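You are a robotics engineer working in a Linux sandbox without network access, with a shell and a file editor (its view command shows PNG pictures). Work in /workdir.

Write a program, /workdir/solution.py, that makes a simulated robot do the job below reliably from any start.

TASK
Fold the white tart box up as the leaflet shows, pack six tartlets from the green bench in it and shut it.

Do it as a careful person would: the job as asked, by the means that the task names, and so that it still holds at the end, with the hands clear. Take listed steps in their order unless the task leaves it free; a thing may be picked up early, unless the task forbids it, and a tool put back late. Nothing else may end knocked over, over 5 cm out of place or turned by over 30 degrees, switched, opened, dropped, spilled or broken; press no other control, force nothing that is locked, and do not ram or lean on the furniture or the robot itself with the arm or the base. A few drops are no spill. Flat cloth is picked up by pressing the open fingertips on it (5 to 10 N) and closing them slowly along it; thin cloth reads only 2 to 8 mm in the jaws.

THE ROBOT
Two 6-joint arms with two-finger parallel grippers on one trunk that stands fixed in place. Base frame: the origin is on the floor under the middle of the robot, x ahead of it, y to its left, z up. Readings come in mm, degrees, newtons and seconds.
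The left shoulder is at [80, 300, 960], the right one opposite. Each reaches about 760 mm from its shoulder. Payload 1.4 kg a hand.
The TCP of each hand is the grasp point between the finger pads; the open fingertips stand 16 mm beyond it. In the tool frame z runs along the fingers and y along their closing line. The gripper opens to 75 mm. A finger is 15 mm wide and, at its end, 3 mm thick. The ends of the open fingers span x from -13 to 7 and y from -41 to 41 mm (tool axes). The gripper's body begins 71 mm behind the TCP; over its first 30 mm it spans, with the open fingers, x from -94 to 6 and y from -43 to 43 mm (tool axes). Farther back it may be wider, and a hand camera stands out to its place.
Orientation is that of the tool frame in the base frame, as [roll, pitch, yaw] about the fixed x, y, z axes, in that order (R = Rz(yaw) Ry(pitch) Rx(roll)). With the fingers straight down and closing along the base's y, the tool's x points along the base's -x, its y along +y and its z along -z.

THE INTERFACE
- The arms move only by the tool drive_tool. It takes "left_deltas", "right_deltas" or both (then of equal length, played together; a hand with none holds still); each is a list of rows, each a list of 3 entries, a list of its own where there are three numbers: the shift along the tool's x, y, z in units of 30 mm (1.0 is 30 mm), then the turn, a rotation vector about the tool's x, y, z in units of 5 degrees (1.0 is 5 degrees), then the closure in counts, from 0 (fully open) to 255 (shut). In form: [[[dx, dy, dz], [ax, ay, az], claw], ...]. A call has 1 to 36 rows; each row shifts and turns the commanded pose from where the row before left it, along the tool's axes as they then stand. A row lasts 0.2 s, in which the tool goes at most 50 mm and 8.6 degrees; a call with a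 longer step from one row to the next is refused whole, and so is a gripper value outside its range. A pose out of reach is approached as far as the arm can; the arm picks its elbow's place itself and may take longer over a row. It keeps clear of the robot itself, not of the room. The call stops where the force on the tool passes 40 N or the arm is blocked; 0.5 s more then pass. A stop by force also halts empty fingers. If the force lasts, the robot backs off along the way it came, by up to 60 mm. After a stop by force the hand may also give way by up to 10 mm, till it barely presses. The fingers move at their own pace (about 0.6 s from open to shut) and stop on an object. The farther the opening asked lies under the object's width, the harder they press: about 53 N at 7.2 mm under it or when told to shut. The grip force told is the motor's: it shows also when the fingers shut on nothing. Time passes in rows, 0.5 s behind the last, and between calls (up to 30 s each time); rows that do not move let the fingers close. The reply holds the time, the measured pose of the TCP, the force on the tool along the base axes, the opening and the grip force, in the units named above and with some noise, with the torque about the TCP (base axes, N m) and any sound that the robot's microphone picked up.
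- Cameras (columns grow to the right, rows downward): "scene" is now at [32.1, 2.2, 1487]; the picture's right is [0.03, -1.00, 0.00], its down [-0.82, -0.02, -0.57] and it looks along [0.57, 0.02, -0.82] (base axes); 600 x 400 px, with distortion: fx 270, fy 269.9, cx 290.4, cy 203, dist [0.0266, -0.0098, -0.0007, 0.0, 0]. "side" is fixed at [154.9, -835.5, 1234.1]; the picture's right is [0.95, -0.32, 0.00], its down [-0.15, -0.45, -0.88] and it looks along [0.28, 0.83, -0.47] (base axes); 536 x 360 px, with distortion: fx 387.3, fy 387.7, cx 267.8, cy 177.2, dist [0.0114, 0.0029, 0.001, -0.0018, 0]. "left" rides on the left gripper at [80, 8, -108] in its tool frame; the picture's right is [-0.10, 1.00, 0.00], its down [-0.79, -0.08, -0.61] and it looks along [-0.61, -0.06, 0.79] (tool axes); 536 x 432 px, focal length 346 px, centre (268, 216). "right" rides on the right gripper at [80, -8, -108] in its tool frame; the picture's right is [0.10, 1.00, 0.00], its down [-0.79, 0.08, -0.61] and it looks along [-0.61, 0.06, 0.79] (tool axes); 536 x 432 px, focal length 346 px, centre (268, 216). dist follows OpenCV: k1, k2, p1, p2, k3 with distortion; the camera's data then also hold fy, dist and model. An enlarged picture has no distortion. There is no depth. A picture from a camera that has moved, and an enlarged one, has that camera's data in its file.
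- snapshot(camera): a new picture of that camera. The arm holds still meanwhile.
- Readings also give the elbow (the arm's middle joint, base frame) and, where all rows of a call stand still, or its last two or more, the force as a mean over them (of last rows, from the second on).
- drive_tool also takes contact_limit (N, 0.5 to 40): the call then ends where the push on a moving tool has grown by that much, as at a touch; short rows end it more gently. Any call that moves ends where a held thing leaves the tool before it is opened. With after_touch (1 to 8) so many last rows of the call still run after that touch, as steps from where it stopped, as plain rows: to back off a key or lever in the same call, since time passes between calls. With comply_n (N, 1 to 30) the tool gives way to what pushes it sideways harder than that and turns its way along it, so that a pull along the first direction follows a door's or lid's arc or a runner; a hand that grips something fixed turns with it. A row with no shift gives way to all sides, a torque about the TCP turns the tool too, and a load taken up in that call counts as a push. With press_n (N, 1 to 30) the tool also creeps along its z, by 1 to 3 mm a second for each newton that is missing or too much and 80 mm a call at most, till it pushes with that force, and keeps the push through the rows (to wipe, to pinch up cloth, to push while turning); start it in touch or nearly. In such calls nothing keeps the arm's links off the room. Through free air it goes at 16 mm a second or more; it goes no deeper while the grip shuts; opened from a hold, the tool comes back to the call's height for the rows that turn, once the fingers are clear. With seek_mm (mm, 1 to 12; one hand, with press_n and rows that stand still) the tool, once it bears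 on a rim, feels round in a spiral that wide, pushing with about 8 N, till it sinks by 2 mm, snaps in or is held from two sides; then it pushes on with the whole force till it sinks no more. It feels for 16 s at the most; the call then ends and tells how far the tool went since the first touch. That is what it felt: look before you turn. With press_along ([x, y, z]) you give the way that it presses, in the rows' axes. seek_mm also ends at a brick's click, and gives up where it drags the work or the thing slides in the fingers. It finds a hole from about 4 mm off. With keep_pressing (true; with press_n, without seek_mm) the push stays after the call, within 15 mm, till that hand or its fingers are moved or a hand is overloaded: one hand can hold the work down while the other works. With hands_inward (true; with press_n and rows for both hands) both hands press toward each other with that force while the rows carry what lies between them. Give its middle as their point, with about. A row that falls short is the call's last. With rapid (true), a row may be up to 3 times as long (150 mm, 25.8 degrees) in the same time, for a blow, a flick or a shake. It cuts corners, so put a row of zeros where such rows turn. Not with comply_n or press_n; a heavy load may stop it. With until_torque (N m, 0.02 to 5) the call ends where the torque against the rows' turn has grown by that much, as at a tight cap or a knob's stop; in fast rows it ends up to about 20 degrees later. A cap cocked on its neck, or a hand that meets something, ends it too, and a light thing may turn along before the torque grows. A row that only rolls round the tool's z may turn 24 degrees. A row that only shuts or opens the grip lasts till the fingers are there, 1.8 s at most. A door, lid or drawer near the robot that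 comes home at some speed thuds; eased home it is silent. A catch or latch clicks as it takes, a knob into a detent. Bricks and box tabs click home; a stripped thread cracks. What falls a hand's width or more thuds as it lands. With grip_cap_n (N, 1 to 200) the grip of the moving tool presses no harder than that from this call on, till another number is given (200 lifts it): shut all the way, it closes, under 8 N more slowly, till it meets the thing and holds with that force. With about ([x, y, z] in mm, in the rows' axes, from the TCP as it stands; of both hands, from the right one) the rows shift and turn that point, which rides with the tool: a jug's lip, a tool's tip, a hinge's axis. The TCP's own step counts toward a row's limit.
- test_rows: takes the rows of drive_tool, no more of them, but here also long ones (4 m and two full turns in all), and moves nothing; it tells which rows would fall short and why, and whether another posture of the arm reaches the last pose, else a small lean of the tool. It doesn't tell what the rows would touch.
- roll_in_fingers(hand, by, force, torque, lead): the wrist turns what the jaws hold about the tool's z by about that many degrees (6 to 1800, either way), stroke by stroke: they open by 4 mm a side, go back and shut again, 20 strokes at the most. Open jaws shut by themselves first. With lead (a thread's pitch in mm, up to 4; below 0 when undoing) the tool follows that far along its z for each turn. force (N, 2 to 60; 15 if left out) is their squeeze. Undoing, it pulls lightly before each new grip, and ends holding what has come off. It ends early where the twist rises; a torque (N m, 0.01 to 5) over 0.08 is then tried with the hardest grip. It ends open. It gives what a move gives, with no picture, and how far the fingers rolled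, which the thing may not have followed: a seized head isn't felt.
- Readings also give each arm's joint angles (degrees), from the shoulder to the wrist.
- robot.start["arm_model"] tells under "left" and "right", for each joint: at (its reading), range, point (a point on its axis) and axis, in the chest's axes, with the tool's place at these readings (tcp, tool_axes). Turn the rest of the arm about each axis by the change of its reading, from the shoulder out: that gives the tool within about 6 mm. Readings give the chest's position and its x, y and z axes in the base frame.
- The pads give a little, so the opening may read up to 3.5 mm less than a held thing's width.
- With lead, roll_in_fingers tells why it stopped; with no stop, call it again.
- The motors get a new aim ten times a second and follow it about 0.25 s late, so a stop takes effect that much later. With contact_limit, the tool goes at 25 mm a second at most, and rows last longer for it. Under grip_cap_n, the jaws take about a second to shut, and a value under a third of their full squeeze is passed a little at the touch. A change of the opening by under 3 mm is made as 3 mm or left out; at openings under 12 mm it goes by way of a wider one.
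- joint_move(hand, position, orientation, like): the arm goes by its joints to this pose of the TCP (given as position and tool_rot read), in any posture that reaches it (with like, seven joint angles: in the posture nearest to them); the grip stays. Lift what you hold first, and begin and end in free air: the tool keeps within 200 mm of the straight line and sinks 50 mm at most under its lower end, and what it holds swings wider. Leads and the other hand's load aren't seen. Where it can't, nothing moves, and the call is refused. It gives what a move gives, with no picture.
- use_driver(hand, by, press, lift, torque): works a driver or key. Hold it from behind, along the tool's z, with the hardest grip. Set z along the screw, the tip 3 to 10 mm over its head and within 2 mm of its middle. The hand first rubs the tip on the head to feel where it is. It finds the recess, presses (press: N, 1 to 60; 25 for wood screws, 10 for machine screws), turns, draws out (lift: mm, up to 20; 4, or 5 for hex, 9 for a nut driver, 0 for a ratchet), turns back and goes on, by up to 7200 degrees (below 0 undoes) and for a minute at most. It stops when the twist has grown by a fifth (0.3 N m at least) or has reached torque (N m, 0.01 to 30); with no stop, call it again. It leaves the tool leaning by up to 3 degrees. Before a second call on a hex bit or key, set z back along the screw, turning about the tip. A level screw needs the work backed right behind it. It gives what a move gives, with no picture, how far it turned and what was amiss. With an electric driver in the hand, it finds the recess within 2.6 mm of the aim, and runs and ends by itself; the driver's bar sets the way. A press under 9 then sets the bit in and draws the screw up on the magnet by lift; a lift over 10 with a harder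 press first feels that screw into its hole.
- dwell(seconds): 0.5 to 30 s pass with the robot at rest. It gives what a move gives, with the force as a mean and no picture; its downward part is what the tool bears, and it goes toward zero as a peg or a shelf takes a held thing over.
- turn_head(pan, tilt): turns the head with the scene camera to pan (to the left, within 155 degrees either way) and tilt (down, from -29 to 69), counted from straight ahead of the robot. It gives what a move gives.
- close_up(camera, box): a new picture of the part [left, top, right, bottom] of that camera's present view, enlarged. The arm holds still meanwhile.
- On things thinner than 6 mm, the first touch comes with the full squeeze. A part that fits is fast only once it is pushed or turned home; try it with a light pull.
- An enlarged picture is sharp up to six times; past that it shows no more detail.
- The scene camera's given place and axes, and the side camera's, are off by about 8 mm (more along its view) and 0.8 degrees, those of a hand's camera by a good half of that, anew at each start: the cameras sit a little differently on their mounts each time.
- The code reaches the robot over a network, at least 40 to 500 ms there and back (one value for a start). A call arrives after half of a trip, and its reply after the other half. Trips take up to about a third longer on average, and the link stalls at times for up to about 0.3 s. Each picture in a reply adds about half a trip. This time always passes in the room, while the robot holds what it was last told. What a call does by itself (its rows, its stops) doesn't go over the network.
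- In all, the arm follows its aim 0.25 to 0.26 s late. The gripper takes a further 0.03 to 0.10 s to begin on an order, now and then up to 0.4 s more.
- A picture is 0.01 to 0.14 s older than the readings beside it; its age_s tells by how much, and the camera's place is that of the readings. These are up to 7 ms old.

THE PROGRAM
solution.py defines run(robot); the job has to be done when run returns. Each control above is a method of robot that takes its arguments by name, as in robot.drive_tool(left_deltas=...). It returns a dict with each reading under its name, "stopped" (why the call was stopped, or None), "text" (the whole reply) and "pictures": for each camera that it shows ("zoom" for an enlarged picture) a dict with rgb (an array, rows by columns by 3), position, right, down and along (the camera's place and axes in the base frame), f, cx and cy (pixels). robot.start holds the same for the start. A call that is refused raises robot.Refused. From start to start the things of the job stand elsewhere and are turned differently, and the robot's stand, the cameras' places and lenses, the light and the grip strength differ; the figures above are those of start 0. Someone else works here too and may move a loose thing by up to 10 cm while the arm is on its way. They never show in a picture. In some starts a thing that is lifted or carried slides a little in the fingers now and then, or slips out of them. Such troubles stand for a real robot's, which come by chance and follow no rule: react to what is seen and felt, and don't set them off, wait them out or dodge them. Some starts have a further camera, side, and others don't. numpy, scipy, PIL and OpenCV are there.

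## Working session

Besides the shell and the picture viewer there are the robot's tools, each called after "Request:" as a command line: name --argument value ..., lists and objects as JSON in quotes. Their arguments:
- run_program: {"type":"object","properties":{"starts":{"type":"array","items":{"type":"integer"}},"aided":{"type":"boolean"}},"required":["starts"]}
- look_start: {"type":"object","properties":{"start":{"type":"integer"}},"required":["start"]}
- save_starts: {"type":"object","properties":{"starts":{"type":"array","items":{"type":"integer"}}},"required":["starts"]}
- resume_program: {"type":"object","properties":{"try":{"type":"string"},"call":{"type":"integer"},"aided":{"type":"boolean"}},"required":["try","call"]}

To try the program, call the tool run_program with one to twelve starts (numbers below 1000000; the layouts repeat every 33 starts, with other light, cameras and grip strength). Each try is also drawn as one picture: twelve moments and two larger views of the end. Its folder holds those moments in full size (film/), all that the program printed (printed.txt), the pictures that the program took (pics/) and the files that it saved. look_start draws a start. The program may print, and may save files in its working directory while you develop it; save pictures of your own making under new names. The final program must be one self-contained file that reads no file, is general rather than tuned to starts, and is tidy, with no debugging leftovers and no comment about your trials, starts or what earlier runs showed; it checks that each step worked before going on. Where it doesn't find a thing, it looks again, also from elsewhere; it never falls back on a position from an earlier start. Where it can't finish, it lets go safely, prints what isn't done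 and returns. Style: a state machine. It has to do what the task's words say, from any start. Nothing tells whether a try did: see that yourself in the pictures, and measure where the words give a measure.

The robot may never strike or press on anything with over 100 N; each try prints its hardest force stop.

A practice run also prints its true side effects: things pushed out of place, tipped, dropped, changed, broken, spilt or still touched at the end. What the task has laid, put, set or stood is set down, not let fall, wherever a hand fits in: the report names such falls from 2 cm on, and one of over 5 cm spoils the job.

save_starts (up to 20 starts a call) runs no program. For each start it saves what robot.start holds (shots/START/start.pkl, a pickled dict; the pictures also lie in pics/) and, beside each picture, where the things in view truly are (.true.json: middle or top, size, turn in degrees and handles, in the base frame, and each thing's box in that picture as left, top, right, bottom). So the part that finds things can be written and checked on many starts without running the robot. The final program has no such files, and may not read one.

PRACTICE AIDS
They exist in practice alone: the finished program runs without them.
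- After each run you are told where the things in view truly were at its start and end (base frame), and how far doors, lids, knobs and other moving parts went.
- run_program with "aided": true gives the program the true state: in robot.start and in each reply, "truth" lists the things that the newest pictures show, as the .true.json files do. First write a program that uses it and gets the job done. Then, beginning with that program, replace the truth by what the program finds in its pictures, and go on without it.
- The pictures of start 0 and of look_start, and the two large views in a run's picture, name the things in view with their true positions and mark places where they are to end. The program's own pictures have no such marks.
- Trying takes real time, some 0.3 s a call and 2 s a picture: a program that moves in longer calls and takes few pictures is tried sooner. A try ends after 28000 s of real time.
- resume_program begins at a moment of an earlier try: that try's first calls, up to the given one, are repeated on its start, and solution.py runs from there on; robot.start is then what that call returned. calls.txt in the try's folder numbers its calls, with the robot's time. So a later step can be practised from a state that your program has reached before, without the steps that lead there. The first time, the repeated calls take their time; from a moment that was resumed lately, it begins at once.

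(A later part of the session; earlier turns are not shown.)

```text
truly, at the end (base frame, mm): white tart box middle [404.0, -141.0, 751.0], turned 174.0 degrees; tartlet middle [455.0, -180.0, 763.0], turned 109.0 degrees; white tart box inside top [403.0, -143.0, 753.0], turned 174.0 degrees; tartlet middle [408.0, -114.0, 763.0], turned 126.0 degrees; tartlet middle [462.0, -120.0, 763.0], turned 131.0 degrees; tartlet middle [350.0, -106.0, 763.0], turned -46.0 degrees; tartlet middle [345.0, -162.0, 763.0], turned -54.0 degrees; tartlet middle [400.0, -172.0, 763.0], turned 58.0 degrees; blue cooling block middle [325.0, 745.0, 785.0], turned 0.0 degrees; white tart box right back ear middle [319.0, -208.0, 776.0], turned to 89.5 degrees (shut 90.0, open 0.0); white tart box back wall middle [395.0, -221.0, 776.0], turned to 87.5 degrees (shut 90.0, open 0.0); forked post middle [370.0, -780.0, 793.0], turned -90.0 degrees; white tart box left back ear middle [471.0, -225.0, 776.0], turned to 89.4 degrees (shut 90.0, open 0.0); white tart box right lid wing middle [305.0, -134.0, 780.0], turned to 92.2 degrees (shut 90.0, open 0.0); apple ring middle [473.0, -756.0, 760.0], turned -90.0 degrees; white tart box right side middle [300.0, -130.0, 776.0], turned to 90.4 degrees (shut 90.0, open 0.0)
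truly, parts that move: white tart box right side turns from 90 (shut) to 0 (open) degrees: 0 at the start, 0 to 138.2 on the way, 90.4 at the end; white tart box right front ear turns from 90 (shut) to 0 (open) degrees: -0 at the start, -5.3 to 149.3 on the way, 89.6 at the end; white tart box right back ear turns from 90 (shut) to 0 (open) degrees: 0 at the start, -5.5 to 154.1 on the way, 89.5 at the end; white tart box front wall turns from 90 (shut) to 0 (open) degrees: -0 at the start, -0.1 to 90.6 on the way, 89.5 at the end; white tart box back wall turns from 90 (shut) to 0 (open) degrees: -0 at the start, -1.3 to 90.6 on the way, 87.5 at the end; white tart box wall top turns from 90 (shut) to 0 (open) degrees: -0 at the start, -0.6 to 83.1 on the way, 78.4 at the end; white tart box right lid wing turns from 90 (shut) to 0 (open) degrees: 0 at the start, 0 to 155.4 on the way, 92.2 at the end; white tart box inner wall turns from 90 (shut) to 0 (open) degrees: -0 at the start, -0 to 126.1 on the way, 100.6 at the end
Setback in locking the front wall: a row fell short
The box is folded, packed and shut.

start 137: the program ran to its end; ended at 2257 s after 1406 calls; force stops 0; side effects: none; picture: runs/115_start137/film.png
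truly, at the start (base frame, mm): white tart box middle [403.0, -221.0, 751.0], turned -167.0 degrees; tartlet middle [299.0, 14.0, 760.0], turned -63.0 degrees; white tart box inside top [404.0, -222.0, 753.0], turned -167.0 degrees; tartlet middle [409.0, 150.0, 760.0], turned 35.0 degrees; tartlet middle [420.0, 21.0, 760.0], turned -13.0 degrees; tartlet middle [513.0, 25.0, 760.0], turned 80.0 degrees; tartlet middle [320.0, 112.0, 760.0], turned -67.0 degrees; tartlet middle [596.0, 35.0, 760.0], turned 140.0 degrees; white tart box right front ear middle [255.0, -146.0, 751.0], turned to -0.0 degrees (shut 90.0, open 0.0); white tart box front wall middle [381.0, -119.0, 751.0], turned to -0.0 degrees (shut 90.0, open 0.0); white tart box wall top middle [374.0, -92.0, 751.0], turned to -0.0 degrees (shut 90.0, open 0.0); white tart box inner wall middle [369.0, -65.0, 751.0], turned to -0.0 degrees (shut 90.0, open 0.0); white tart box right side middle [278.0, -249.0, 751.0], turned to 0.0 degrees (shut 90.0, open 0.0); white tart box left front ear middle [506.0, -90.0, 751.0], turned to -0.0 degrees (shut 90.0, open 0.0); white tart box right back ear middle [300.0, -349.0, 751.0], turned to 0.0 degrees (shut 90.0, open 0.0); white tart box back wall middle [426.0, -322.0, 751.0], turned to -0.0 degrees (shut 90.0, open 0.0)
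truly, at the end (base frame, mm): white tart box middle [442.0, -121.0, 751.0], turned -178.0 degrees; tartlet middle [436.0, -94.0, 763.0], turned -175.0 degrees; white tart box inside top [442.0, -123.0, 753.0], turned -178.0 degrees; tartlet middle [496.0, -84.0, 763.0], turned 132.0 degrees; tartlet middle [444.0, -154.0, 763.0], turned -102.0 degrees; tartlet middle [369.0, -128.0, 763.0], turned -123.0 degrees; tartlet middle [507.0, -131.0, 763.0], turned -25.0 degrees; tartlet middle [372.0, -79.0, 763.0], turned -35.0 degrees; white tart box lid middle [445.0, -209.0, 861.0], turned to 54.9 degrees (shut 90.0, open 0.0); white tart box right lid wing middle [345.0, -193.0, 859.0], turned to 90.4 degrees (shut 90.0, open 0.0); white tart box right back ear middle [369.0, -199.0, 775.0], turned to 89.3 degrees (shut 90.0, open 0.0); white tart box back wall middle [445.0, -216.0, 771.0], turned to 52.1 degrees (shut 90.0, open 0.0); white tart box lid flap middle [444.0, -171.0, 944.0], turned to 37.0 degrees (shut 90.0, open 0.0); white tart box wall top middle [440.0, -45.0, 801.0], turned to 75.8 degrees (shut 90.0, open 0.0); white tart box front wall middle [440.0, -42.0, 776.0], turned to 89.6 degrees (shut 90.0, open 0.0); white tart box inner wall middle [440.0, -49.0, 778.0], turned to 103.1 degrees (shut 90.0, open 0.0)
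truly, parts that move: white tart box right front ear turns from 90 (shut) to 0 (open) degrees: -0 at the start, -12 to 149.7 on the way, 89.6 at the end; white tart box front wall turns from 90 (shut) to 0 (open) degrees: -0 at the start, -2.1 to 90.7 on the way, 89.6 at the end; white tart box wall top turns from 90 (shut) to 0 (open) degrees: -0 at the start, -0.4 to 81.6 on the way, 75.8 at the end; white tart box inner wall turns from 90 (shut) to 0 (open) degrees: -0 at the start, -0 to 127.9 on the way, 103.1 at the end; white tart box right side turns from 90 (shut) to 0 (open) degrees: 0 at the start, 0 to 141.8 on the way, 91.5 at the end; white tart box left front ear turns from 90 (shut) to 0 (open) degrees: -0 at the start, -22.4 to 148.9 on the way, 90.1 at the end; white tart box right back ear turns from 90 (shut) to 0 (open) degrees: 0 at the start, -12.2 to 153.6 on the way, 89.3 at the end; white tart box back wall turns from 90 (shut) to 0 (open) degrees: -0 at the start, -0.8 to 90.6 on the way, 52.1 at the end
Setback in shutting the box: the flap did not go in behind the front wall
Setback in shutting the box: the lid does not stand as it should
Setback in shutting the box: the lid does not stand as it should
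Setback in shutting the box: the lid does not stand as it should
Setback in shutting the box: the lid does not stand as it should
Not done: shutting the box

start 141: the program ran to its end; ended at 1669 s after 1074 calls; force stops 0; side effects: none; picture: runs/115_start141/film.png
truly, at the start (base frame, mm): white tart box middle [452.0, -283.0, 751.0], turned -173.0 degrees; tartlet middle [382.0, 63.0, 760.0], turned -44.0 degrees; white tart box inside top [452.0, -285.0, 753.0], turned -173.0 degrees; tartlet middle [598.0, -58.0, 760.0], turned 65.0 degrees; tartlet middle [479.0, -25.0, 760.0], turned 4.0 degrees; tartlet middle [388.0, -32.0, 760.0], turned -104.0 degrees; tartlet middle [485.0, 54.0, 760.0], turned 42.0 degrees; tartlet middle [569.0, 34.0, 760.0], turned 137.0 degrees; white tart box right front ear middle [312.0, -194.0, 751.0], turned to -0.0 degrees (shut 90.0, open 0.0); white tart box right side middle [324.0, -298.0, 751.0], turned to 0.0 degrees (shut 90.0, open 0.0); white tart box front wall middle [440.0, -180.0, 751.0], turned to -0.0 degrees (shut 90.0, open 0.0); white tart box wall top middle [437.0, -152.0, 751.0], turned to -0.0 degrees (shut 90.0, open 0.0); white tart box inner wall middle [434.0, -125.0, 751.0], turned to -0.0 degrees (shut 90.0, open 0.0); white tart box right back ear middle [336.0, -401.0, 751.0], turned to 0.0 degrees (shut 90.0, open 0.0); white tart box back wall middle [464.0, -386.0, 751.0], turned to -0.0 degrees (shut 90.0, open 0.0); white tart box left front ear middle [568.0, -164.0, 751.0], turned to -0.0 degrees (shut 90.0, open 0.0)
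truly, at the end (base frame, mm): white tart box middle [397.0, -122.0, 751.0], turned 176.0 degrees; tartlet middle [340.0, -90.0, 763.0], turned 64.0 degrees; white tart box inside top [397.0, -124.0, 753.0], turned 176.0 degrees; tartlet middle [406.0, -92.0, 763.0], turned 44.0 degrees; tartlet middle [339.0, -150.0, 763.0], turned -107.0 degrees; tartlet middle [454.0, -158.0, 763.0], turned -20.0 degrees; tartlet middle [456.0, -106.0, 763.0], turned 79.0 degrees; tartlet middle [396.0, -155.0, 763.0], turned 24.0 degrees; blue cooling block middle [325.0, 645.0, 785.0], turned 0.0 degrees; white carrier base middle [120.0, 750.0, 805.0], turned 0.0 degrees; white tart box right back ear middle [315.0, -193.0, 776.0], turned to 89.4 degrees (shut 90.0, open 0.0); white tart box back wall middle [391.0, -202.0, 776.0], turned to 87.6 degrees (shut 90.0, open 0.0); green top plate middle [325.0, 795.0, 760.0], turned 0.0 degrees; white tart box left back ear middle [467.0, -203.0, 775.0], turned to 89.5 degrees (shut 90.0, open 0.0); white tart box right lid wing middle [298.0, -120.0, 779.0], turned to 91.5 degrees (shut 90.0, open 0.0); white tart box right side middle [293.0, -115.0, 776.0], turned to 89.9 degrees (shut 90.0, open 0.0)
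truly, parts that move: white tart box right front ear turns from 90 (shut) to 0 (open) degrees: -0 at the start, -3.8 to 148.6 on the way, 89.6 at the end; white tart box right side turns from 90 (shut) to 0 (open) degrees: 0 at the start, 0 to 137.2 on the way, 89.9 at the end; white tart box front wall turns from 90 (shut) to 0 (open) degrees: -0 at the start, -0.9 to 90.6 on the way, 89.6 at the end; white tart box wall top turns from 90 (shut) to 0 (open) degrees: -0 at the start, -0.4 to 83.8 on the way, 78.2 at the end; white tart box inner wall turns from 90 (shut) to 0 (open) degrees: -0 at the start, -0 to 127 on the way, 100.7 at the end; white tart box right back ear turns from 90 (shut) to 0 (open) degrees: 0 at the start, -3.9 to 154.7 on the way, 89.4 at the end; white tart box back wall turns from 90 (shut) to 0 (open) degrees: -0 at the start, -0.5 to 90.6 on the way, 87.6 at the end; white tart box left front ear turns from 90 (shut) to 0 (open) degrees: -0 at the start, -32 to 147.1 on the way, 89.6 at the end
The box is folded, packed and shut.

start 145: the program ran to its end; ended at 1677 s after 924 calls; force stops 1, the hardest at 40 N; side effects: none; picture: runs/115_start145/film.png
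truly, at the start (base frame, mm): white tart box middle [480.0, -104.0, 751.0], turned 168.0 degrees; tartlet middle [590.0, 126.0, 760.0], turned 77.0 degrees; white tart box inside top [479.0, -105.0, 753.0], turned 168.0 degrees; tartlet middle [697.0, 173.0, 760.0], turned 84.0 degrees; tartlet middle [487.0, 215.0, 760.0], turned 31.0 degrees; tartlet middle [401.0, 248.0, 760.0], turned -76.0 degrees; tartlet middle [341.0, 103.0, 760.0], turned -89.0 degrees; tartlet middle [490.0, 125.0, 760.0], turned -10.0 degrees; white tart box right side middle [354.0, -76.0, 751.0], turned to 0.0 degrees (shut 90.0, open 0.0); white tart box right front ear middle [377.0, 27.0, 751.0], turned to -0.0 degrees (shut 90.0, open 0.0); white tart box right back ear middle [332.0, -177.0, 751.0], turned to 0.0 degrees (shut 90.0, open 0.0); white tart box inner wall middle [514.0, 52.0, 751.0], turned to -0.0 degrees (shut 90.0, open 0.0); white tart box right lid wing middle [320.0, -279.0, 751.0], turned to 0.0 degrees (shut 90.0, open 0.0); white tart box wall top middle [508.0, 25.0, 751.0], turned to -0.0 degrees (shut 90.0, open 0.0); white tart box front wall middle [502.0, -2.0, 751.0], turned to -0.0 degrees (shut 90.0, open 0.0); white tart box back wall middle [457.0, -205.0, 751.0], turned to -0.0 degrees (shut 90.0, open 0.0)
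truly, at the end (base frame, mm): white tart box middle [418.0, -145.0, 751.0], turned 173.0 degrees; tartlet middle [474.0, -182.0, 763.0], turned -89.0 degrees; white tart box inside top [418.0, -147.0, 753.0], turned 173.0 degrees; tartlet middle [366.0, -109.0, 763.0], turned -93.0 degrees; tartlet middle [359.0, -167.0, 763.0], turned -87.0 degrees; tartlet middle [480.0, -124.0, 763.0], turned 38.0 degrees; tartlet middle [422.0, -115.0, 763.0], turned 97.0 degrees; tartlet middle [417.0, -176.0, 763.0], turned -1.0 degrees; forked post middle [370.0, -730.0, 793.0], turned -90.0 degrees; white tart box right back ear middle [334.0, -212.0, 776.0], turned to 89.4 degrees (shut 90.0, open 0.0); white tart box back wall middle [409.0, -225.0, 776.0], turned to 87.4 degrees (shut 90.0, open 0.0); apple ring middle [473.0, -706.0, 760.0], turned -90.0 degrees; blue cooling block middle [325.0, 795.0, 785.0], turned 0.0 degrees; forked post middle [370.0, -800.0, 793.0], turned -90.0 degrees; white tart box left back ear middle [485.0, -229.0, 775.0], turned to 89.5 degrees (shut 90.0, open 0.0); white tart box right lid wing middle [320.0, -138.0, 781.0], turned to 91.8 degrees (shut 90.0, open 0.0)
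truly, parts that move: white tart box right side turns from 90 (shut) to 0 (open) degrees: 0 at the start, 0 to 137.7 on the way, 89.9 at the end; white tart box right front ear turns from 90 (shut) to 0 (open) degrees: -0 at the start, -4.6 to 150 on the way, 89.6 at the end; white tart box right back ear turns from 90 (shut) to 0 (open) degrees: 0 at the start, -4.7 to 154.2 on the way, 89.4 at the end; white tart box inner wall turns from 90 (shut) to 0 (open) degrees: -0 at the start, -0 to 126.6 on the way, 98.3 at the end; white tart box right lid wing turns from 90 (shut) to 0 (open) degrees: 0 at the start, 0 to 155 on the way, 91.8 at the end; white tart box wall top turns from 90 (shut) to 0 (open) degrees: -0 at the start, -0.5 to 85.5 on the way, 80.8 at the end; white tart box front wall turns from 90 (shut) to 0 (open) degrees: -0 at the start, -3.7 to 90.6 on the way, 89.5 at the end; white tart box back wall turns from 90 (shut) to 0 (open) degrees: -0 at the start, -0.4 to 90.6 on the way, 87.4 at the end
Setback in folding the far side: stopped in row 12 (right hand): the force on the tool passed its limit at 40 N (the readings are from after the stop); the commanded pose is now the measured one
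The box is folded, packed and shut.

start 149: the program ran to its end; ended at 1775 s after 1010 calls; force stops 1, the hardest at 40 N; side effects: none; picture: runs/115_start149/film.png
truly, at the start (base frame, mm): white tart box middle [402.0, -122.0, 751.0], turned -174.0 degrees; tartlet middle [440.0, 127.0, 760.0], turned 2.0 degrees; white tart box inside top [403.0, -123.0, 753.0], turned -174.0 degrees; tartlet middle [440.0, 205.0, 760.0], turned 30.0 degrees; tartlet middle [548.0, 113.0, 760.0], turned 61.0 degrees; tartlet middle [354.0, 240.0, 760.0], turned -36.0 degrees; tartlet middle [327.0, 125.0, 760.0], turned -84.0 degrees; tartlet middle [552.0, 233.0, 760.0], turned 138.0 degrees; white tart box right front ear middle [263.0, -32.0, 751.0], turned to -0.0 degrees (shut 90.0, open 0.0); white tart box right side middle [274.0, -136.0, 751.0], turned to 0.0 degrees (shut 90.0, open 0.0); white tart box front wall middle [391.0, -18.0, 751.0], turned to -0.0 degrees (shut 90.0, open 0.0); white tart box wall top middle [388.0, 9.0, 751.0], turned to -0.0 degrees (shut 90.0, open 0.0); white tart box inner wall middle [385.0, 36.0, 751.0], turned to -0.0 degrees (shut 90.0, open 0.0); white tart box right back ear middle [286.0, -238.0, 751.0], turned to 0.0 degrees (shut 90.0, open 0.0); white tart box back wall middle [414.0, -225.0, 751.0], turned to -0.0 degrees (shut 90.0, open 0.0); white tart box left front ear middle [518.0, -3.0, 751.0], turned to -0.0 degrees (shut 90.0, open 0.0)
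truly, at the end (base frame, mm): white tart box middle [397.0, -147.0, 751.0], turned 174.0 degrees; tartlet middle [451.0, -183.0, 763.0], turned -107.0 degrees; white tart box inside top [397.0, -148.0, 753.0], turned 174.0 degrees; tartlet middle [341.0, -112.0, 763.0], turned 19.0 degrees; tartlet middle [340.0, -169.0, 763.0], turned -124.0 degrees; tartlet middle [459.0, -127.0, 763.0], turned -7.0 degrees; tartlet middle [403.0, -119.0, 763.0], turned -21.0 degrees; tartlet middle [396.0, -177.0, 763.0], turned -69.0 degrees; forked post middle [320.0, -730.0, 793.0], turned -90.0 degrees; white tart box right back ear middle [313.0, -215.0, 776.0], turned to 89.4 degrees (shut 90.0, open 0.0); apple ring middle [423.0, -706.0, 760.0], turned -90.0 degrees; white tart box back wall middle [389.0, -226.0, 776.0], turned to 87.5 degrees (shut 90.0, open 0.0); blue cooling block middle [275.0, 795.0, 785.0], turned 0.0 degrees; forked post middle [320.0, -800.0, 793.0], turned -90.0 degrees; white tart box left back ear middle [465.0, -230.0, 775.0], turned to 89.5 degrees (shut 90.0, open 0.0); white tart box right lid wing middle [298.0, -141.0, 780.0], turned to 91.7 degrees (shut 90.0, open 0.0)
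truly, parts that move: white tart box right front ear turns from 90 (shut) to 0 (open) degrees: -0 at the start, -2.6 to 149.8 on the way, 89.6 at the end; white tart box right side turns from 90 (shut) to 0 (open) degrees: 0 at the start, 0 to 136.3 on the way, 89.4 at the end; white tart box front wall turns from 90 (shut) to 0 (open) degrees: -0 at the start, -0.6 to 90.7 on the way, 89.5 at the end; white tart box wall top turns from 90 (shut) to 0 (open) degrees: -0 at the start, -0.7 to 83.5 on the way, 78.2 at the end; white tart box inner wall turns from 90 (shut) to 0 (open) degrees: -0 at the start, -0 to 126.2 on the way, 100.7 at the end; white tart box right back ear turns from 90 (shut) to 0 (open) degrees: 0 at the start, -2.7 to 154.5 on the way, 89.4 at the end; white tart box back wall turns from 90 (shut) to 0 (open) degrees: -0 at the start, -0.7 to 90.6 on the way, 87.5 at the end; white tart box left front ear turns from 90 (shut) to 0 (open) degrees: -0 at the start, -31.4 to 149.4 on the way, 89.6 at the end
Setback in folding the near side: stopped in row 3 (right hand): the force on the tool passed its limit at 40 N (the readings are from after the stop); the commanded pose is now the measured one
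The box is folded, packed and shut.

start 154: the program ran to its end; ended at 1799 s after 994 calls; force stops 0; side effects: none; picture: runs/115_start154/film.png
truly, at the start (base frame, mm): white tart box middle [397.0, -199.0, 751.0], turned 178.0 degrees; tartlet middle [388.0, 116.0, 760.0], turned 20.0 degrees; white tart box inside top [397.0, -201.0, 753.0], turned 178.0 degrees; tartlet middle [529.0, 120.0, 760.0], turned 119.0 degrees; tartlet middle [309.0, 122.0, 760.0], turned -65.0 degrees; tartlet middle [470.0, 25.0, 760.0], turned 70.0 degrees; tartlet middle [390.0, 25.0, 760.0], turned -10.0 degrees; tartlet middle [250.0, 13.0, 760.0], turned -114.0 degrees; white tart box right side middle [268.0, -195.0, 751.0], turned to 0.0 degrees (shut 90.0, open 0.0); white tart box right front ear middle [271.0, -91.0, 751.0], turned to -0.0 degrees (shut 90.0, open 0.0); white tart box inner wall middle [401.0, -40.0, 751.0], turned to -0.0 degrees (shut 90.0, open 0.0); white tart box right back ear middle [266.0, -299.0, 751.0], turned to 0.0 degrees (shut 90.0, open 0.0); white tart box front wall middle [400.0, -95.0, 751.0], turned to -0.0 degrees (shut 90.0, open 0.0); white tart box wall top middle [401.0, -67.0, 751.0], turned to -0.0 degrees (shut 90.0, open 0.0); white tart box back wall middle [394.0, -303.0, 751.0], turned to -0.0 degrees (shut 90.0, open 0.0); white tart box right lid wing middle [273.0, -401.0, 751.0], turned to 0.0 degrees (shut 90.0, open 0.0)
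truly, at the end (base frame, mm): white tart box middle [417.0, -131.0, 751.0], turned 177.0 degrees; tartlet middle [358.0, -101.0, 763.0], turned -39.0 degrees; white tart box inside top [417.0, -133.0, 753.0], turned 177.0 degrees; tartlet middle [419.0, -161.0, 763.0], turned -116.0 degrees; tartlet middle [474.0, -106.0, 763.0], turned -111.0 degrees; tartlet middle [471.0, -165.0, 763.0], turned -127.0 degrees; tartlet middle [360.0, -159.0, 763.0], turned -109.0 degrees; tartlet middle [419.0, -102.0, 763.0], turned 150.0 degrees; blue cooling block middle [225.0, 695.0, 785.0], turned 0.0 degrees; white tart box right back ear middle [336.0, -203.0, 776.0], turned to 89.4 degrees (shut 90.0, open 0.0); white tart box back wall middle [413.0, -211.0, 776.0], turned to 87.5 degrees (shut 90.0, open 0.0); apple ring middle [373.0, -805.0, 760.0], turned -90.0 degrees; white tart box right lid wing middle [318.0, -130.0, 781.0], turned to 92.0 degrees (shut 90.0, open 0.0); white tart box left back ear middle [489.0, -211.0, 776.0], turned to 89.5 degrees (shut 90.0, open 0.0); white tart box right side middle [313.0, -125.0, 776.0], turned to 89.7 degrees (shut 90.0, open 0.0); green top plate middle [225.0, 845.0, 760.0], turned 0.0 degrees
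truly, parts that move: white tart box right side turns from 90 (shut) to 0 (open) degrees: 0 at the start, 0 to 138.7 on the way, 89.7 at the end; white tart box right front ear turns from 90 (shut) to 0 (open) degrees: -0 at the start, -6.2 to 149.6 on the way, 89.6 at the end; white tart box inner wall turns from 90 (shut) to 0 (open) degrees: -0 at the start, -0 to 126.1 on the way, 101.2 at the end; white tart box right back ear turns from 90 (shut) to 0 (open) degrees: 0 at the start, -6.4 to 155.1 on the way, 89.4 at the end; white tart box front wall turns from 90 (shut) to 0 (open) degrees: -0 at the start, -3.2 to 90.6 on the way, 89.6 at the end; white tart box wall top turns from 90 (shut) to 0 (open) degrees: -0 at the start, -0.7 to 83.2 on the way, 77.8 at the end; white tart box back wall turns from 90 (shut) to 0 (open) degrees: -0 at the start, -0.4 to 90.6 on the way, 87.5 at the end; white tart box right lid wing turns from 90 (shut) to 0 (open) degrees: 0 at the start, 0 to 155.4 on the way, 92 at the end
The box is folded, packed and shut.

start 158: the program ran to its end; ended at 1663 s after 1075 calls; force stops 0; side effects: none; picture: runs/115_start158/film.png
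truly, at the start (base frame, mm): white tart box middle [460.0, -141.0, 751.0], turned -171.0 degrees; tartlet middle [468.0, 122.0, 760.0], turned -25.0 degrees; white tart box inside top [460.0, -142.0, 753.0], turned -171.0 degrees; tartlet middle [378.0, 117.0, 760.0], turned -94.0 degrees; tartlet middle [672.0, 151.0, 760.0], turned 135.0 degrees; tartlet middle [351.0, 194.0, 760.0], turned -44.0 degrees; tartlet middle [579.0, 88.0, 760.0], turned 72.0 degrees; tartlet middle [478.0, 209.0, 760.0], turned -4.0 degrees; white tart box right front ear middle [317.0, -56.0, 751.0], turned to -0.0 degrees (shut 90.0, open 0.0); white tart box right side middle [333.0, -160.0, 751.0], turned to 0.0 degrees (shut 90.0, open 0.0); white tart box front wall middle [444.0, -38.0, 751.0], turned to -0.0 degrees (shut 90.0, open 0.0); white tart box right back ear middle [348.0, -262.0, 751.0], turned to 0.0 degrees (shut 90.0, open 0.0); white tart box wall top middle [440.0, -10.0, 751.0], turned to -0.0 degrees (shut 90.0, open 0.0); white tart box inner wall middle [436.0, 17.0, 751.0], turned to -0.0 degrees (shut 90.0, open 0.0); white tart box back wall middle [475.0, -243.0, 751.0], turned to -0.0 degrees (shut 90.0, open 0.0); white tart box right lid wing middle [374.0, -361.0, 751.0], turned to 0.0 degrees (shut 90.0, open 0.0)
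truly, at the end (base frame, mm): white tart box middle [402.0, -129.0, 751.0], turned 172.0 degrees; tartlet middle [455.0, -168.0, 763.0], turned -158.0 degrees; white tart box inside top [402.0, -131.0, 753.0], turned 172.0 degrees; tartlet middle [351.0, -92.0, 763.0], turned -127.0 degrees; tartlet middle [346.0, -149.0, 763.0], turned -110.0 degrees; tartlet middle [462.0, -113.0, 763.0], turned 76.0 degrees; tartlet middle [408.0, -99.0, 763.0], turned 10.0 degrees; tartlet middle [399.0, -159.0, 763.0], turned 45.0 degrees; forked post middle [370.0, -730.0, 793.0], turned -90.0 degrees; white tart box right back ear middle [316.0, -193.0, 775.0], turned to 89.5 degrees (shut 90.0, open 0.0); white tart box back wall middle [391.0, -208.0, 776.0], turned to 87.5 degrees (shut 90.0, open 0.0); blue cooling block middle [325.0, 795.0, 785.0], turned 0.0 degrees; apple ring middle [473.0, -706.0, 760.0], turned -90.0 degrees; forked post middle [370.0, -800.0, 793.0], turned -90.0 degrees; white tart box left back ear middle [467.0, -215.0, 776.0], turned to 89.4 degrees (shut 90.0, open 0.0); white tart box right lid wing middle [304.0, -119.0, 781.0], turned to 91.6 degrees (shut 90.0, open 0.0)
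truly, parts that move: white tart box right front ear turns from 90 (shut) to 0 (open) degrees: -0 at the start, -0.2 to 149.5 on the way, 89.6 at the end; white tart box right side turns from 90 (shut) to 0 (open) degrees: 0 at the start, 0 to 133.5 on the way, 91.5 at the end; white tart box front wall turns from 90 (shut) to 0 (open) degrees: -0 at the start, -2.4 to 90.7 on the way, 89.6 at the end; white tart box right back ear turns from 90 (shut) to 0 (open) degrees: 0 at the start, 0 to 154.7 on the way, 89.5 at the end; white tart box wall top turns from 90 (shut) to 0 (open) degrees: -0 at the start, -0.7 to 82.9 on the way, 77.9 at the end; white tart box inner wall turns from 90 (shut) to 0 (open) degrees: -0 at the start, -0 to 127.3 on the way, 101 at the end; white tart box back wall turns from 90 (shut) to 0 (open) degrees: -0 at the start, -0.5 to 90.6 on the way, 87.5 at the end; white tart box right lid wing turns from 90 (shut) to 0 (open) degrees: 0 at the start, -0.7 to 154.7 on the way, 91.6 at the end
Setback in folding the near side: a row fell short
Setback in locking the front wall: a row fell short
The box is folded, packed and shut.

start 162: the program ran to its end; ended at 1723 s after 1005 calls; force stops 1, the hardest at 40 N; side effects: none; picture: runs/115_start162/film.png
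truly, at the start (base frame, mm): white tart box middle [376.0, -245.0, 751.0], turned 177.0 degrees; tartlet middle [514.0, 121.0, 760.0], turned 86.0 degrees; white tart box inside top [376.0, -247.0, 753.0], turned 177.0 degrees; tartlet middle [385.0, 75.0, 760.0], turned 31.0 degrees; tartlet middle [513.0, 22.0, 760.0], turned 62.0 degrees; tartlet middle [392.0, 0.0, 760.0], turned 0.0 degrees; tartlet middle [293.0, -2.0, 760.0], turned -114.0 degrees; tartlet middle [274.0, 101.0, 760.0], turned -40.0 degrees; white tart box front wall middle [381.0, -142.0, 751.0], turned to -0.0 degrees (shut 90.0, open 0.0); white tart box right side middle [248.0, -239.0, 751.0], turned to 0.0 degrees (shut 90.0, open 0.0); white tart box wall top middle [382.0, -114.0, 751.0], turned to -0.0 degrees (shut 90.0, open 0.0); white tart box right front ear middle [253.0, -134.0, 751.0], turned to -0.0 degrees (shut 90.0, open 0.0); white tart box inner wall middle [384.0, -86.0, 751.0], turned to -0.0 degrees (shut 90.0, open 0.0); white tart box back wall middle [371.0, -349.0, 751.0], turned to -0.0 degrees (shut 90.0, open 0.0); white tart box right back ear middle [243.0, -342.0, 751.0], turned to 0.0 degrees (shut 90.0, open 0.0); white tart box left side middle [505.0, -251.0, 751.0], turned to 0.0 degrees (shut 90.0, open 0.0)
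truly, at the end (base frame, mm): white tart box middle [413.0, -129.0, 751.0], turned 176.0 degrees; tartlet middle [471.0, -109.0, 763.0], turned 93.0 degrees; white tart box inside top [413.0, -130.0, 753.0], turned 176.0 degrees; tartlet middle [416.0, -100.0, 763.0], turned 52.0 degrees; tartlet middle [412.0, -160.0, 763.0], turned 125.0 degrees; tartlet middle [469.0, -165.0, 763.0], turned 26.0 degrees; tartlet middle [359.0, -101.0, 763.0], turned -115.0 degrees; tartlet middle [355.0, -158.0, 763.0], turned 9.0 degrees; blue cooling block middle [225.0, 695.0, 785.0], turned 0.0 degrees; white tart box right back ear middle [332.0, -199.0, 776.0], turned to 89.4 degrees (shut 90.0, open 0.0); white tart box back wall middle [408.0, -209.0, 776.0], turned to 87.5 degrees (shut 90.0, open 0.0); apple ring middle [373.0, -805.0, 760.0], turned -90.0 degrees; white tart box left back ear middle [484.0, -209.0, 775.0], turned to 89.5 degrees (shut 90.0, open 0.0); white tart box right lid wing middle [314.0, -126.0, 780.0], turned to 92.1 degrees (shut 90.0, open 0.0); white tart box right side middle [309.0, -122.0, 776.0], turned to 89.5 degrees (shut 90.0, open 0.0); green top plate middle [225.0, 845.0, 760.0], turned 0.0 degrees
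truly, parts that move: white tart box front wall turns from 90 (shut) to 0 (open) degrees: -0 at the start, -1 to 90.8 on the way, 89.5 at the end; white tart box right side turns from 90 (shut) to 0 (open) degrees: 0 at the start, 0 to 141.3 on the way, 89.5 at the end; white tart box wall top turns from 90 (shut) to 0 (open) degrees: -0 at the start, -0.8 to 86 on the way, 80.4 at the end; white tart box right front ear turns from 90 (shut) to 0 (open) degrees: -0 at the start, -11 to 149.6 on the way, 89.6 at the end; white tart box inner wall turns from 90 (shut) to 0 (open) degrees: -0 at the start, -0 to 126.6 on the way, 98.6 at the end; white tart box back wall turns from 90 (shut) to 0 (open) degrees: -0 at the start, -0.5 to 90.6 on the way, 87.5 at the end; white tart box right back ear turns from 90 (shut) to 0 (open) degrees: 0 at the start, -11.3 to 154.2 on the way, 89.4 at the end; white tart box left side turns from 90 (shut) to 0 (open) degrees: 0 at the start, 0 to 145.6 on the way, 91.3 at the end
Setback in folding the back wall: stopped in row 1 (right hand): the force on the tool passed its limit at 40 N (the readings are from after the stop); the commanded pose is now the measured one
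The box is folded, packed and shut.

start 172: the program ran to its end; ended at 1839 s after 893 calls; force stops 0; side effects: none; picture: runs/115_start172/film.png
truly, at the start (base frame, mm): white tart box middle [451.0, -178.0, 751.0], turned 173.0 degrees; tartlet middle [392.0, 79.0, 760.0], turned -86.0 degrees; white tart box inside top [451.0, -179.0, 753.0], turned 173.0 degrees; tartlet middle [586.0, 162.0, 760.0], turned 109.0 degrees; tartlet middle [479.0, 58.0, 760.0], turned -22.0 degrees; tartlet middle [635.0, 66.0, 760.0], turned 97.0 degrees; tartlet middle [481.0, 143.0, 760.0], turned 34.0 degrees; tartlet middle [392.0, 176.0, 760.0], turned -58.0 degrees; white tart box right side middle [324.0, -161.0, 751.0], turned to 0.0 degrees (shut 90.0, open 0.0); white tart box right front ear middle [337.0, -57.0, 751.0], turned to -0.0 degrees (shut 90.0, open 0.0); white tart box right back ear middle [311.0, -264.0, 751.0], turned to 0.0 degrees (shut 90.0, open 0.0); white tart box front wall middle [464.0, -75.0, 751.0], turned to -0.0 degrees (shut 90.0, open 0.0); white tart box wall top middle [468.0, -47.0, 751.0], turned to -0.0 degrees (shut 90.0, open 0.0); white tart box inner wall middle [472.0, -20.0, 751.0], turned to -0.0 degrees (shut 90.0, open 0.0); white tart box back wall middle [438.0, -280.0, 751.0], turned to -0.0 degrees (shut 90.0, open 0.0); white tart box right lid wing middle [308.0, -366.0, 751.0], turned to 0.0 degrees (shut 90.0, open 0.0)
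truly, at the end (base frame, mm): white tart box middle [396.0, -145.0, 751.0], turned 174.0 degrees; tartlet middle [452.0, -181.0, 763.0], turned -88.0 degrees; white tart box inside top [396.0, -147.0, 753.0], turned 174.0 degrees; tartlet middle [453.0, -124.0, 763.0], turned 11.0 degrees; tartlet middle [340.0, -110.0, 763.0], turned -33.0 degrees; tartlet middle [338.0, -167.0, 763.0], turned -45.0 degrees; tartlet middle [398.0, -115.0, 763.0], turned 133.0 degrees; tartlet middle [396.0, -176.0, 763.0], turned 25.0 degrees; blue cooling block middle [325.0, 745.0, 785.0], turned 0.0 degrees; white tart box right back ear middle [311.0, -212.0, 776.0], turned to 89.4 degrees (shut 90.0, open 0.0); white tart box back wall middle [387.0, -225.0, 776.0], turned to 87.5 degrees (shut 90.0, open 0.0); forked post middle [370.0, -780.0, 793.0], turned -90.0 degrees; white tart box left back ear middle [463.0, -229.0, 776.0], turned to 89.5 degrees (shut 90.0, open 0.0); white tart box right lid wing middle [297.0, -139.0, 780.0], turned to 92.3 degrees (shut 90.0, open 0.0); white tart box right side middle [292.0, -134.0, 776.0], turned to 89.5 degrees (shut 90.0, open 0.0); white tart box lid middle [395.0, -152.0, 799.0], turned to 93.7 degrees (shut 90.0, open 0.0)
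truly, parts that move: white tart box right side turns from 90 (shut) to 0 (open) degrees: 0 at the start, 0 to 137.8 on the way, 89.5 at the end; white tart box right front ear turns from 90 (shut) to 0 (open) degrees: -0 at the start, -4.7 to 149.2 on the way, 89.6 at the end; white tart box right back ear turns from 90 (shut) to 0 (open) degrees: 0 at the start, -4.8 to 154.1 on the way, 89.4 at the end; white tart box front wall turns from 90 (shut) to 0 (open) degrees: -0 at the start, -3.3 to 90.7 on the way, 89.5 at the end; white tart box wall top turns from 90 (shut) to 0 (open) degrees: -0 at the start, -0.7 to 84.3 on the way, 78.2 at the end; white tart box inner wall turns from 90 (shut) to 0 (open) degrees: -0 at the start, -0 to 126.6 on the way, 100.7 at the end; white tart box back wall turns from 90 (shut) to 0 (open) degrees: -0 at the start, -1.3 to 90.6 on the way, 87.5 at the end; white tart box right lid wing turns from 90 (shut) to 0 (open) degrees: 0 at the start, 0 to 155.4 on the way, 92.3 at the end
The box is folded, packed and shut.

start 180: the program ran to its end; ended at 1503 s after 915 calls; force stops 0; side effects: none; picture: runs/115_start180/film.png
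truly, at the start (base frame, mm): white tart box middle [427.0, -174.0, 751.0], turned 179.0 degrees; tartlet middle [333.0, 153.0, 760.0], turned -59.0 degrees; white tart box inside top [427.0, -176.0, 753.0], turned 179.0 degrees; tartlet middle [431.0, 196.0, 760.0], turned 55.0 degrees; tartlet middle [313.0, 77.0, 760.0], turned -83.0 degrees; tartlet middle [599.0, 83.0, 760.0], turned 88.0 degrees; tartlet middle [419.0, 67.0, 760.0], turned -20.0 degrees; tartlet middle [553.0, 166.0, 760.0], turned 123.0 degrees; white tart box right side middle [299.0, -173.0, 751.0], turned to 0.0 degrees (shut 90.0, open 0.0); white tart box right front ear middle [300.0, -68.0, 751.0], turned to -0.0 degrees (shut 90.0, open 0.0); white tart box right back ear middle [297.0, -276.0, 751.0], turned to 0.0 degrees (shut 90.0, open 0.0); white tart box front wall middle [429.0, -71.0, 751.0], turned to -0.0 degrees (shut 90.0, open 0.0); white tart box wall top middle [429.0, -43.0, 751.0], turned to -0.0 degrees (shut 90.0, open 0.0); white tart box inner wall middle [429.0, -15.0, 751.0], turned to -0.0 degrees (shut 90.0, open 0.0); white tart box back wall middle [426.0, -278.0, 751.0], turned to -0.0 degrees (shut 90.0, open 0.0); white tart box right lid wing middle [306.0, -378.0, 751.0], turned to 0.0 degrees (shut 90.0, open 0.0)
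truly, at the end (base frame, mm): white tart box middle [402.0, -151.0, 751.0], turned 173.0 degrees; tartlet middle [457.0, -190.0, 763.0], turned -15.0 degrees; white tart box inside top [401.0, -153.0, 753.0], turned 173.0 degrees; tartlet middle [345.0, -175.0, 763.0], turned -135.0 degrees; tartlet middle [461.0, -130.0, 763.0], turned -46.0 degrees; tartlet middle [347.0, -119.0, 763.0], turned -34.0 degrees; tartlet middle [406.0, -123.0, 763.0], turned 128.0 degrees; tartlet middle [405.0, -183.0, 763.0], turned -58.0 degrees; blue cooling block middle [275.0, 745.0, 785.0], turned 0.0 degrees; white tart box right back ear middle [316.0, -217.0, 776.0], turned to 89.4 degrees (shut 90.0, open 0.0); forked post middle [320.0, -780.0, 793.0], turned -90.0 degrees; white tart box back wall middle [392.0, -231.0, 776.0], turned to 87.4 degrees (shut 90.0, open 0.0); apple ring middle [423.0, -756.0, 760.0], turned -90.0 degrees; white tart box left back ear middle [468.0, -236.0, 776.0], turned to 89.5 degrees (shut 90.0, open 0.0); white tart box right lid wing middle [303.0, -143.0, 781.0], turned to 92.0 degrees (shut 90.0, open 0.0); white tart box lid middle [401.0, -158.0, 800.0], turned to 92.8 degrees (shut 90.0, open 0.0)
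truly, parts that move: white tart box right side turns from 90 (shut) to 0 (open) degrees: 0 at the start, 0 to 137.2 on the way, 89.6 at the end; white tart box right front ear turns from 90 (shut) to 0 (open) degrees: -0 at the start, -3.9 to 149.4 on the way, 89.6 at the end; white tart box right back ear turns from 90 (shut) to 0 (open) degrees: 0 at the start, -4 to 154.1 on the way, 89.4 at the end; white tart box front wall turns from 90 (shut) to 0 (open) degrees: -0 at the start, -0.2 to 90.6 on the way, 89.6 at the end; white tart box wall top turns from 90 (shut) to 0 (open) degrees: -0 at the start, -0.1 to 83.5 on the way, 75.6 at the end; white tart box inner wall turns from 90 (shut) to 0 (open) degrees: -0 at the start, -0 to 126.1 on the way, 103.3 at the end; white tart box back wall turns from 90 (shut) to 0 (open) degrees: -0 at the start, -1.3 to 90.6 on the way, 87.4 at the end; white tart box right lid wing turns from 90 (shut) to 0 (open) degrees: 0 at the start, 0 to 155.1 on the way, 92 at the end
Setback in folding the wings: a row fell short
The box is folded, packed and shut.
```

```bash
cd /workdir; cat src/i_shut.py; sed -n '/^def run/,$p;/    def __init__(s,robot):/,/def trouble/p' dev/lab.py; tail -5 runs/115_start137/calls.txt; ls runs/115_start137/pics | sort -n | grep png | tail -32 | tr '\n' ' '
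```

```text
# ------------------------------------------------------------------ shutting

SHUT = {'back wall': 89, 'lid': 91, 'flap': 88}
TILTED = {'back wall': 90, 'lid': 60}
AJAR = {'back wall': 50, 'lid': 38, 'flap': 66}
# Ways of a hand's inner fingertip: inward of a wall's crease, height, tilt, opening.
BACKING = [(-45, 70, 60, 0), (-20, 41, 60, 0), (-4, 39, 60, 0)]
TURN_UP = [(40, 72, 36, 29), (41, 68, 27, 29), (38, 64, 12, 36)]
PRESS_HOME = [(34, 62, 3, 44), (32, 58, 3, 44), (32, 51, 3, 44)]


def lid_slope(box):
    return 180 - box.angles['back wall'] - box.angles['lid']


def over_the_lid(last):
    """The way of the fingertip that comes up from behind the lid and turns it to this angle."""
    return [(-205, 130, 45, 56), (-150, 80, 45, 56), (-80, 90, 45, 56)] + [
        (45 * sin(a) - 4.4 * cos(a), 49.6 + 45 * cos(a) + 4.4 * sin(a), 45, 56) for a in last * np.array([0, .21, .43, .64, .83, 1, 1])]


def from_front(box, name, point):
    """How far inward of the front crease, and how high, a point is that is given along a panel from its crease."""
    x, _, z = apply(invert(box.crease('front wall')) @ box.crease(name) @ spin([0, -1, 0], box.angles[name]), point)
    return np.array([-x, z])


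def on_flap(box, angle):
    """Where a fingertip holds the flap at this angle."""
    return from_front(box.bent({'flap': angle}), 'flap', [27, 0, -CARD / 2])


def trailing(tip, width):
    """The point of a hand's way at which its outer fingertip is at tip."""
    return (*(tip + width * sin(45)), 45, width)


def lowering(box, tip):
    """The way on which the outer fingertip goes down with the lid, from tip to just over the front wall's top."""
    hinge = from_front(box, 'lid', [0, 0, 0])
    radius = np.linalg.norm(tip - hinge)
    return [trailing(np.array([hinge[0] - np.sqrt(radius ** 2 - (z - hinge[1]) ** 2), z]), 30) for z in np.linspace(tip[1], 53, 8)]


class Shutting(Packing):
    """The right hand pushes the lid over. The left one, astride the lid's end, steers the flap in behind the front wall."""

    def tips(self, wall, points, choice):
        return [(self.box.crease(wall) @ leading_tip(*point, *choice), point[3]) for point in points]

    def plan_tips(self, arm, wall, points, rival=None):
        """Where along a wall, with which lean and which way round a hand best goes through these points."""
        def score(choice):
            room = arm.leeway(self.tips(wall, points, choice), None, rival)
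            return min(room, 10) - .1 * abs(choice[1]) - .05 * abs(choice[0]) if room > 3 else None

        return best([(along, lean, flip) for along in (0, -30, 30) for lean in (0, -12, 12, -24, 24, -36, 36) for flip in (1, -1)],
                    score, 'shutting the lid')

    def plan_shut(self):
        """The right hand's way over the lid, the left one's way to back the front wall, and its choice for the flap."""
        way, tilted = over_the_lid(70 - max(self.box.angles['lid'], 0) / 5), self.box.bent(TILTED)
        pushing = self.tips('back wall', way, self.plan_tips(self.right, 'back wall', way))
        backing = self.tips('front wall', BACKING, self.plan_tips(self.left, 'front wall', BACKING, self.right.sweep(pushing, None)))
        points = [trailing(on_flap(tilted, angle), 37) for angle in (10, 45, 120)] + lowering(tilted, on_flap(tilted, 115))[::7] + TURN_UP + PRESS_HOME
        return pushing, backing, self.plan_tips(self.left, 'front wall', points, self.right.sweep(pushing[-1:], None))

    def push_lid_over(self, pushing, backing):
        """Leaves the lid about 30 degrees open under one right fingertip, with the other one behind the back wall."""
        left, right, onward = self.left, self.right, -self.box.crease('back wall')[:3, 0]
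        self.approach(left, backing[0][0], backing[1][0], 0)
        self.move(left, backing[2], step=6)
        self.reach(right, *pushing[0])
        self.expect(self.box.bent(AJAR), 'back wall', 'lid')
        self.move(right, pushing[1:3], step=15)
        self.move(right, pushing[3], step=15, push=2 * onward)
        self.move(left, left.aim, push=-2 * onward)
        self.track(right, pushing[4:], 7, step=8)
        self.move(right, right.aim, push=right.push - onward * (right.push @ onward - .5))
        self.move(left, backing[0], push=(0, 0, 0), rest=0)
        self.show(right, 'over')
        self.box, self.before = self.box.bent(TILTED), None

    def slope_lid(self):
        """Brings the lid to a slope at which the flap can swing in over the front wall."""
        for _ in range(4):
            self.expect(self.box, *LID)
            self.look()
            slope = lid_slope(self.box)
            if 20 < slope < 36:
                return
            self.move(self.right, shift(z=np.clip((30 - slope) / 1.5, -8, 8)) @ self.right.aim, step=3)
        raise Setback('the lid does not stand as it should')

    def tuck_flap(self, choice):
        """Folds the flap under, and lowers the lid till the flap is behind the front wall."""
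        left, box = self.left, self.box
        tips = [on_flap(box, angle) for angle in np.linspace(min(box.angles['flap'], 70) - 16, 112, 9)]
        (first, width), *arc = self.tips('front wall', [trailing(tip, 37) for tip in tips], choice)
        self.approach(left, first @ shift(z=-25), first, width, confirm=False)
        self.track(left, arc, 8, step=6, yielding=True)
        self.show(left, 'under')
        way = self.tips('front wall', lowering(box, tips[-1]), choice)
        self.move(left, way[:1], yielding=True)
        self.track(left, way[1:], 10, step=6, rest=0, yielding=True)
        for _ in range(4):
            if left.pose[2, 3] - left.aim[2, 3] > 2.5:
                self.track(left, way[-1:], 10, yielding=True)
        self.show(left, 'tuck')
        if left.pose[2, 3] - left.aim[2, 3] > 7:
            raise Setback('the flap did not go in behind the front wall')
        for item in self.tips('front wall', TURN_UP, choice):
            self.track(left, [item], 10, step=8, yielding=True)
            self.show(left, 'turned')

    def press_home(self, choice):
        """Presses the lid down till it is level with the walls, and lets its crease settle there."""
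        left = self.left
        *way, (near, width), (home, _) = self.tips('front wall', PRESS_HOME, choice)
        self.track(left, way + [(near, width)], 6, step=8, yielding=True)
        self.show(left, 'near')
        for depth in range(2, 26, 2):
            if left.pose[2, 3] < home[2, 3] + 1:
                break
            self.move(left, shift(z=-depth) @ near, yielding=True)
        self.show(left, 'pressed')
        self.take(self.robot.dwell(seconds=15))

    def press_lid(self):
        """Finishes a lid whose flap is in."""
        choice = self.plan_tips(self.left, 'front wall', PRESS_HOME)
        (T, width), = self.tips('front wall', PRESS_HOME[:1], choice)
        self.approach(self.left, shift(z=60) @ T, shift(z=25) @ T, width)
        self.expect(self.box.bent(SHUT), *LID)
        self.press_home(choice)
        self.release(self.left)

    def shut(self):
        if lid_slope(self.box) < 15:
            return self.press_lid()
        if not self.ready(self.plan_shut, self.packing_places(), SIDES, tolerance=70, lift=0):
            return
        pushing, backing, choice = self.plan_shut()
        log('shut', choice)
        self.push_lid_over(pushing, backing)
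        try:
            self.slope_lid()
            self.mark('lid')
            self.tuck_flap(choice)
            self.press_home(choice)
            self.move(self.right, self.right.aim @ shift(z=-50), push=(0, 0, 0), yielding=True)
            self.release(self.left)
        finally:
            self.box, self.before = self.box.bent(AJAR), None
            self.expect(self.box.bent(SHUT), *LID)

    def pack(self):
        """Packs where the box can also be shut."""
        def plan():
            return self.plan_packing(), self.plan_shut()

        if any(map(self.in_tray, self.tartlets)) and alike(self.box.place, self.packed_at, 30):
            self.pack_next()
        elif self.ready(plan, self.packing_places(), SIDES, lift=0):
            self.packed_at = self.box.place
            self.pack_next()

    def __init__(s,robot):
        s.marks={};s.looks=[];s.t0=time.time()
        if RESUME:
            d=pickle.loads(zlib.decompress(RESUME[1])); s.robot=Counter(robot,RESUME[0]); s.robot.known,s.robot.B,s.robot.tarts=d.pop('_truth')
            s.__dict__.update({k:undump(v) for k,v in d.items()}); s.reading=robot.start
        else: super().__init__(Counter(robot,0))
    def mark(s,name):
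        d={k:dump(v) for k,v in s.__dict__.items() if k not in('robot','marks','reading','looks','result','t0','verbose','watch','setbacks','sightings')}; d['_truth']=(s.robot.known,s.robot.B,s.robot.tarts)
        s.marks[s.robot.n]=(s.robot.n,zlib.compress(pickle.dumps(d))); pickle.dump(s.marks,open('marks.pkl','wb')); log(f'@{s.robot.n}',name,f't={s.robot.t:.0f}/{time.time()-s.t0:.0f}')
    def trouble(s,e):
def run(robot):
    s=X(robot)
    try: s.main()
    except (Exception,SystemExit) as e: log('FAILED',repr(e)[:200],where(e.__traceback__))
1402 2251.4 s drive_tool
1403 2253.1 s drive_tool
1404 2254.4 s drive_tool
1405 2255.8 s drive_tool
1406 2257.1 s drive_tool
1268_zoom.png 1269_zoom.png 1281_zoom.png 1282_zoom.png 1283_zoom.png 1286_zoom.png 1297_zoom.png 1298_zoom.png 1301_zoom.png 1322_zoom.png 1325_zoom.png 1328_zoom.png 1329_zoom.png 1332_zoom.png 1344_zoom.png 1345_zoom.png 1348_zoom.png 1370_zoom.png 1371_zoom.png 1374_zoom.png 1377_zoom.png 1430_zoom.png 1431_zoom.png 1432_zoom.png 1435_zoom.png 1457_zoom.png 1460_zoom.png 1463_zoom.png 1464_zoom.png 1465_zoom.png 1466_zoom.png 1469_zoom.png 
```

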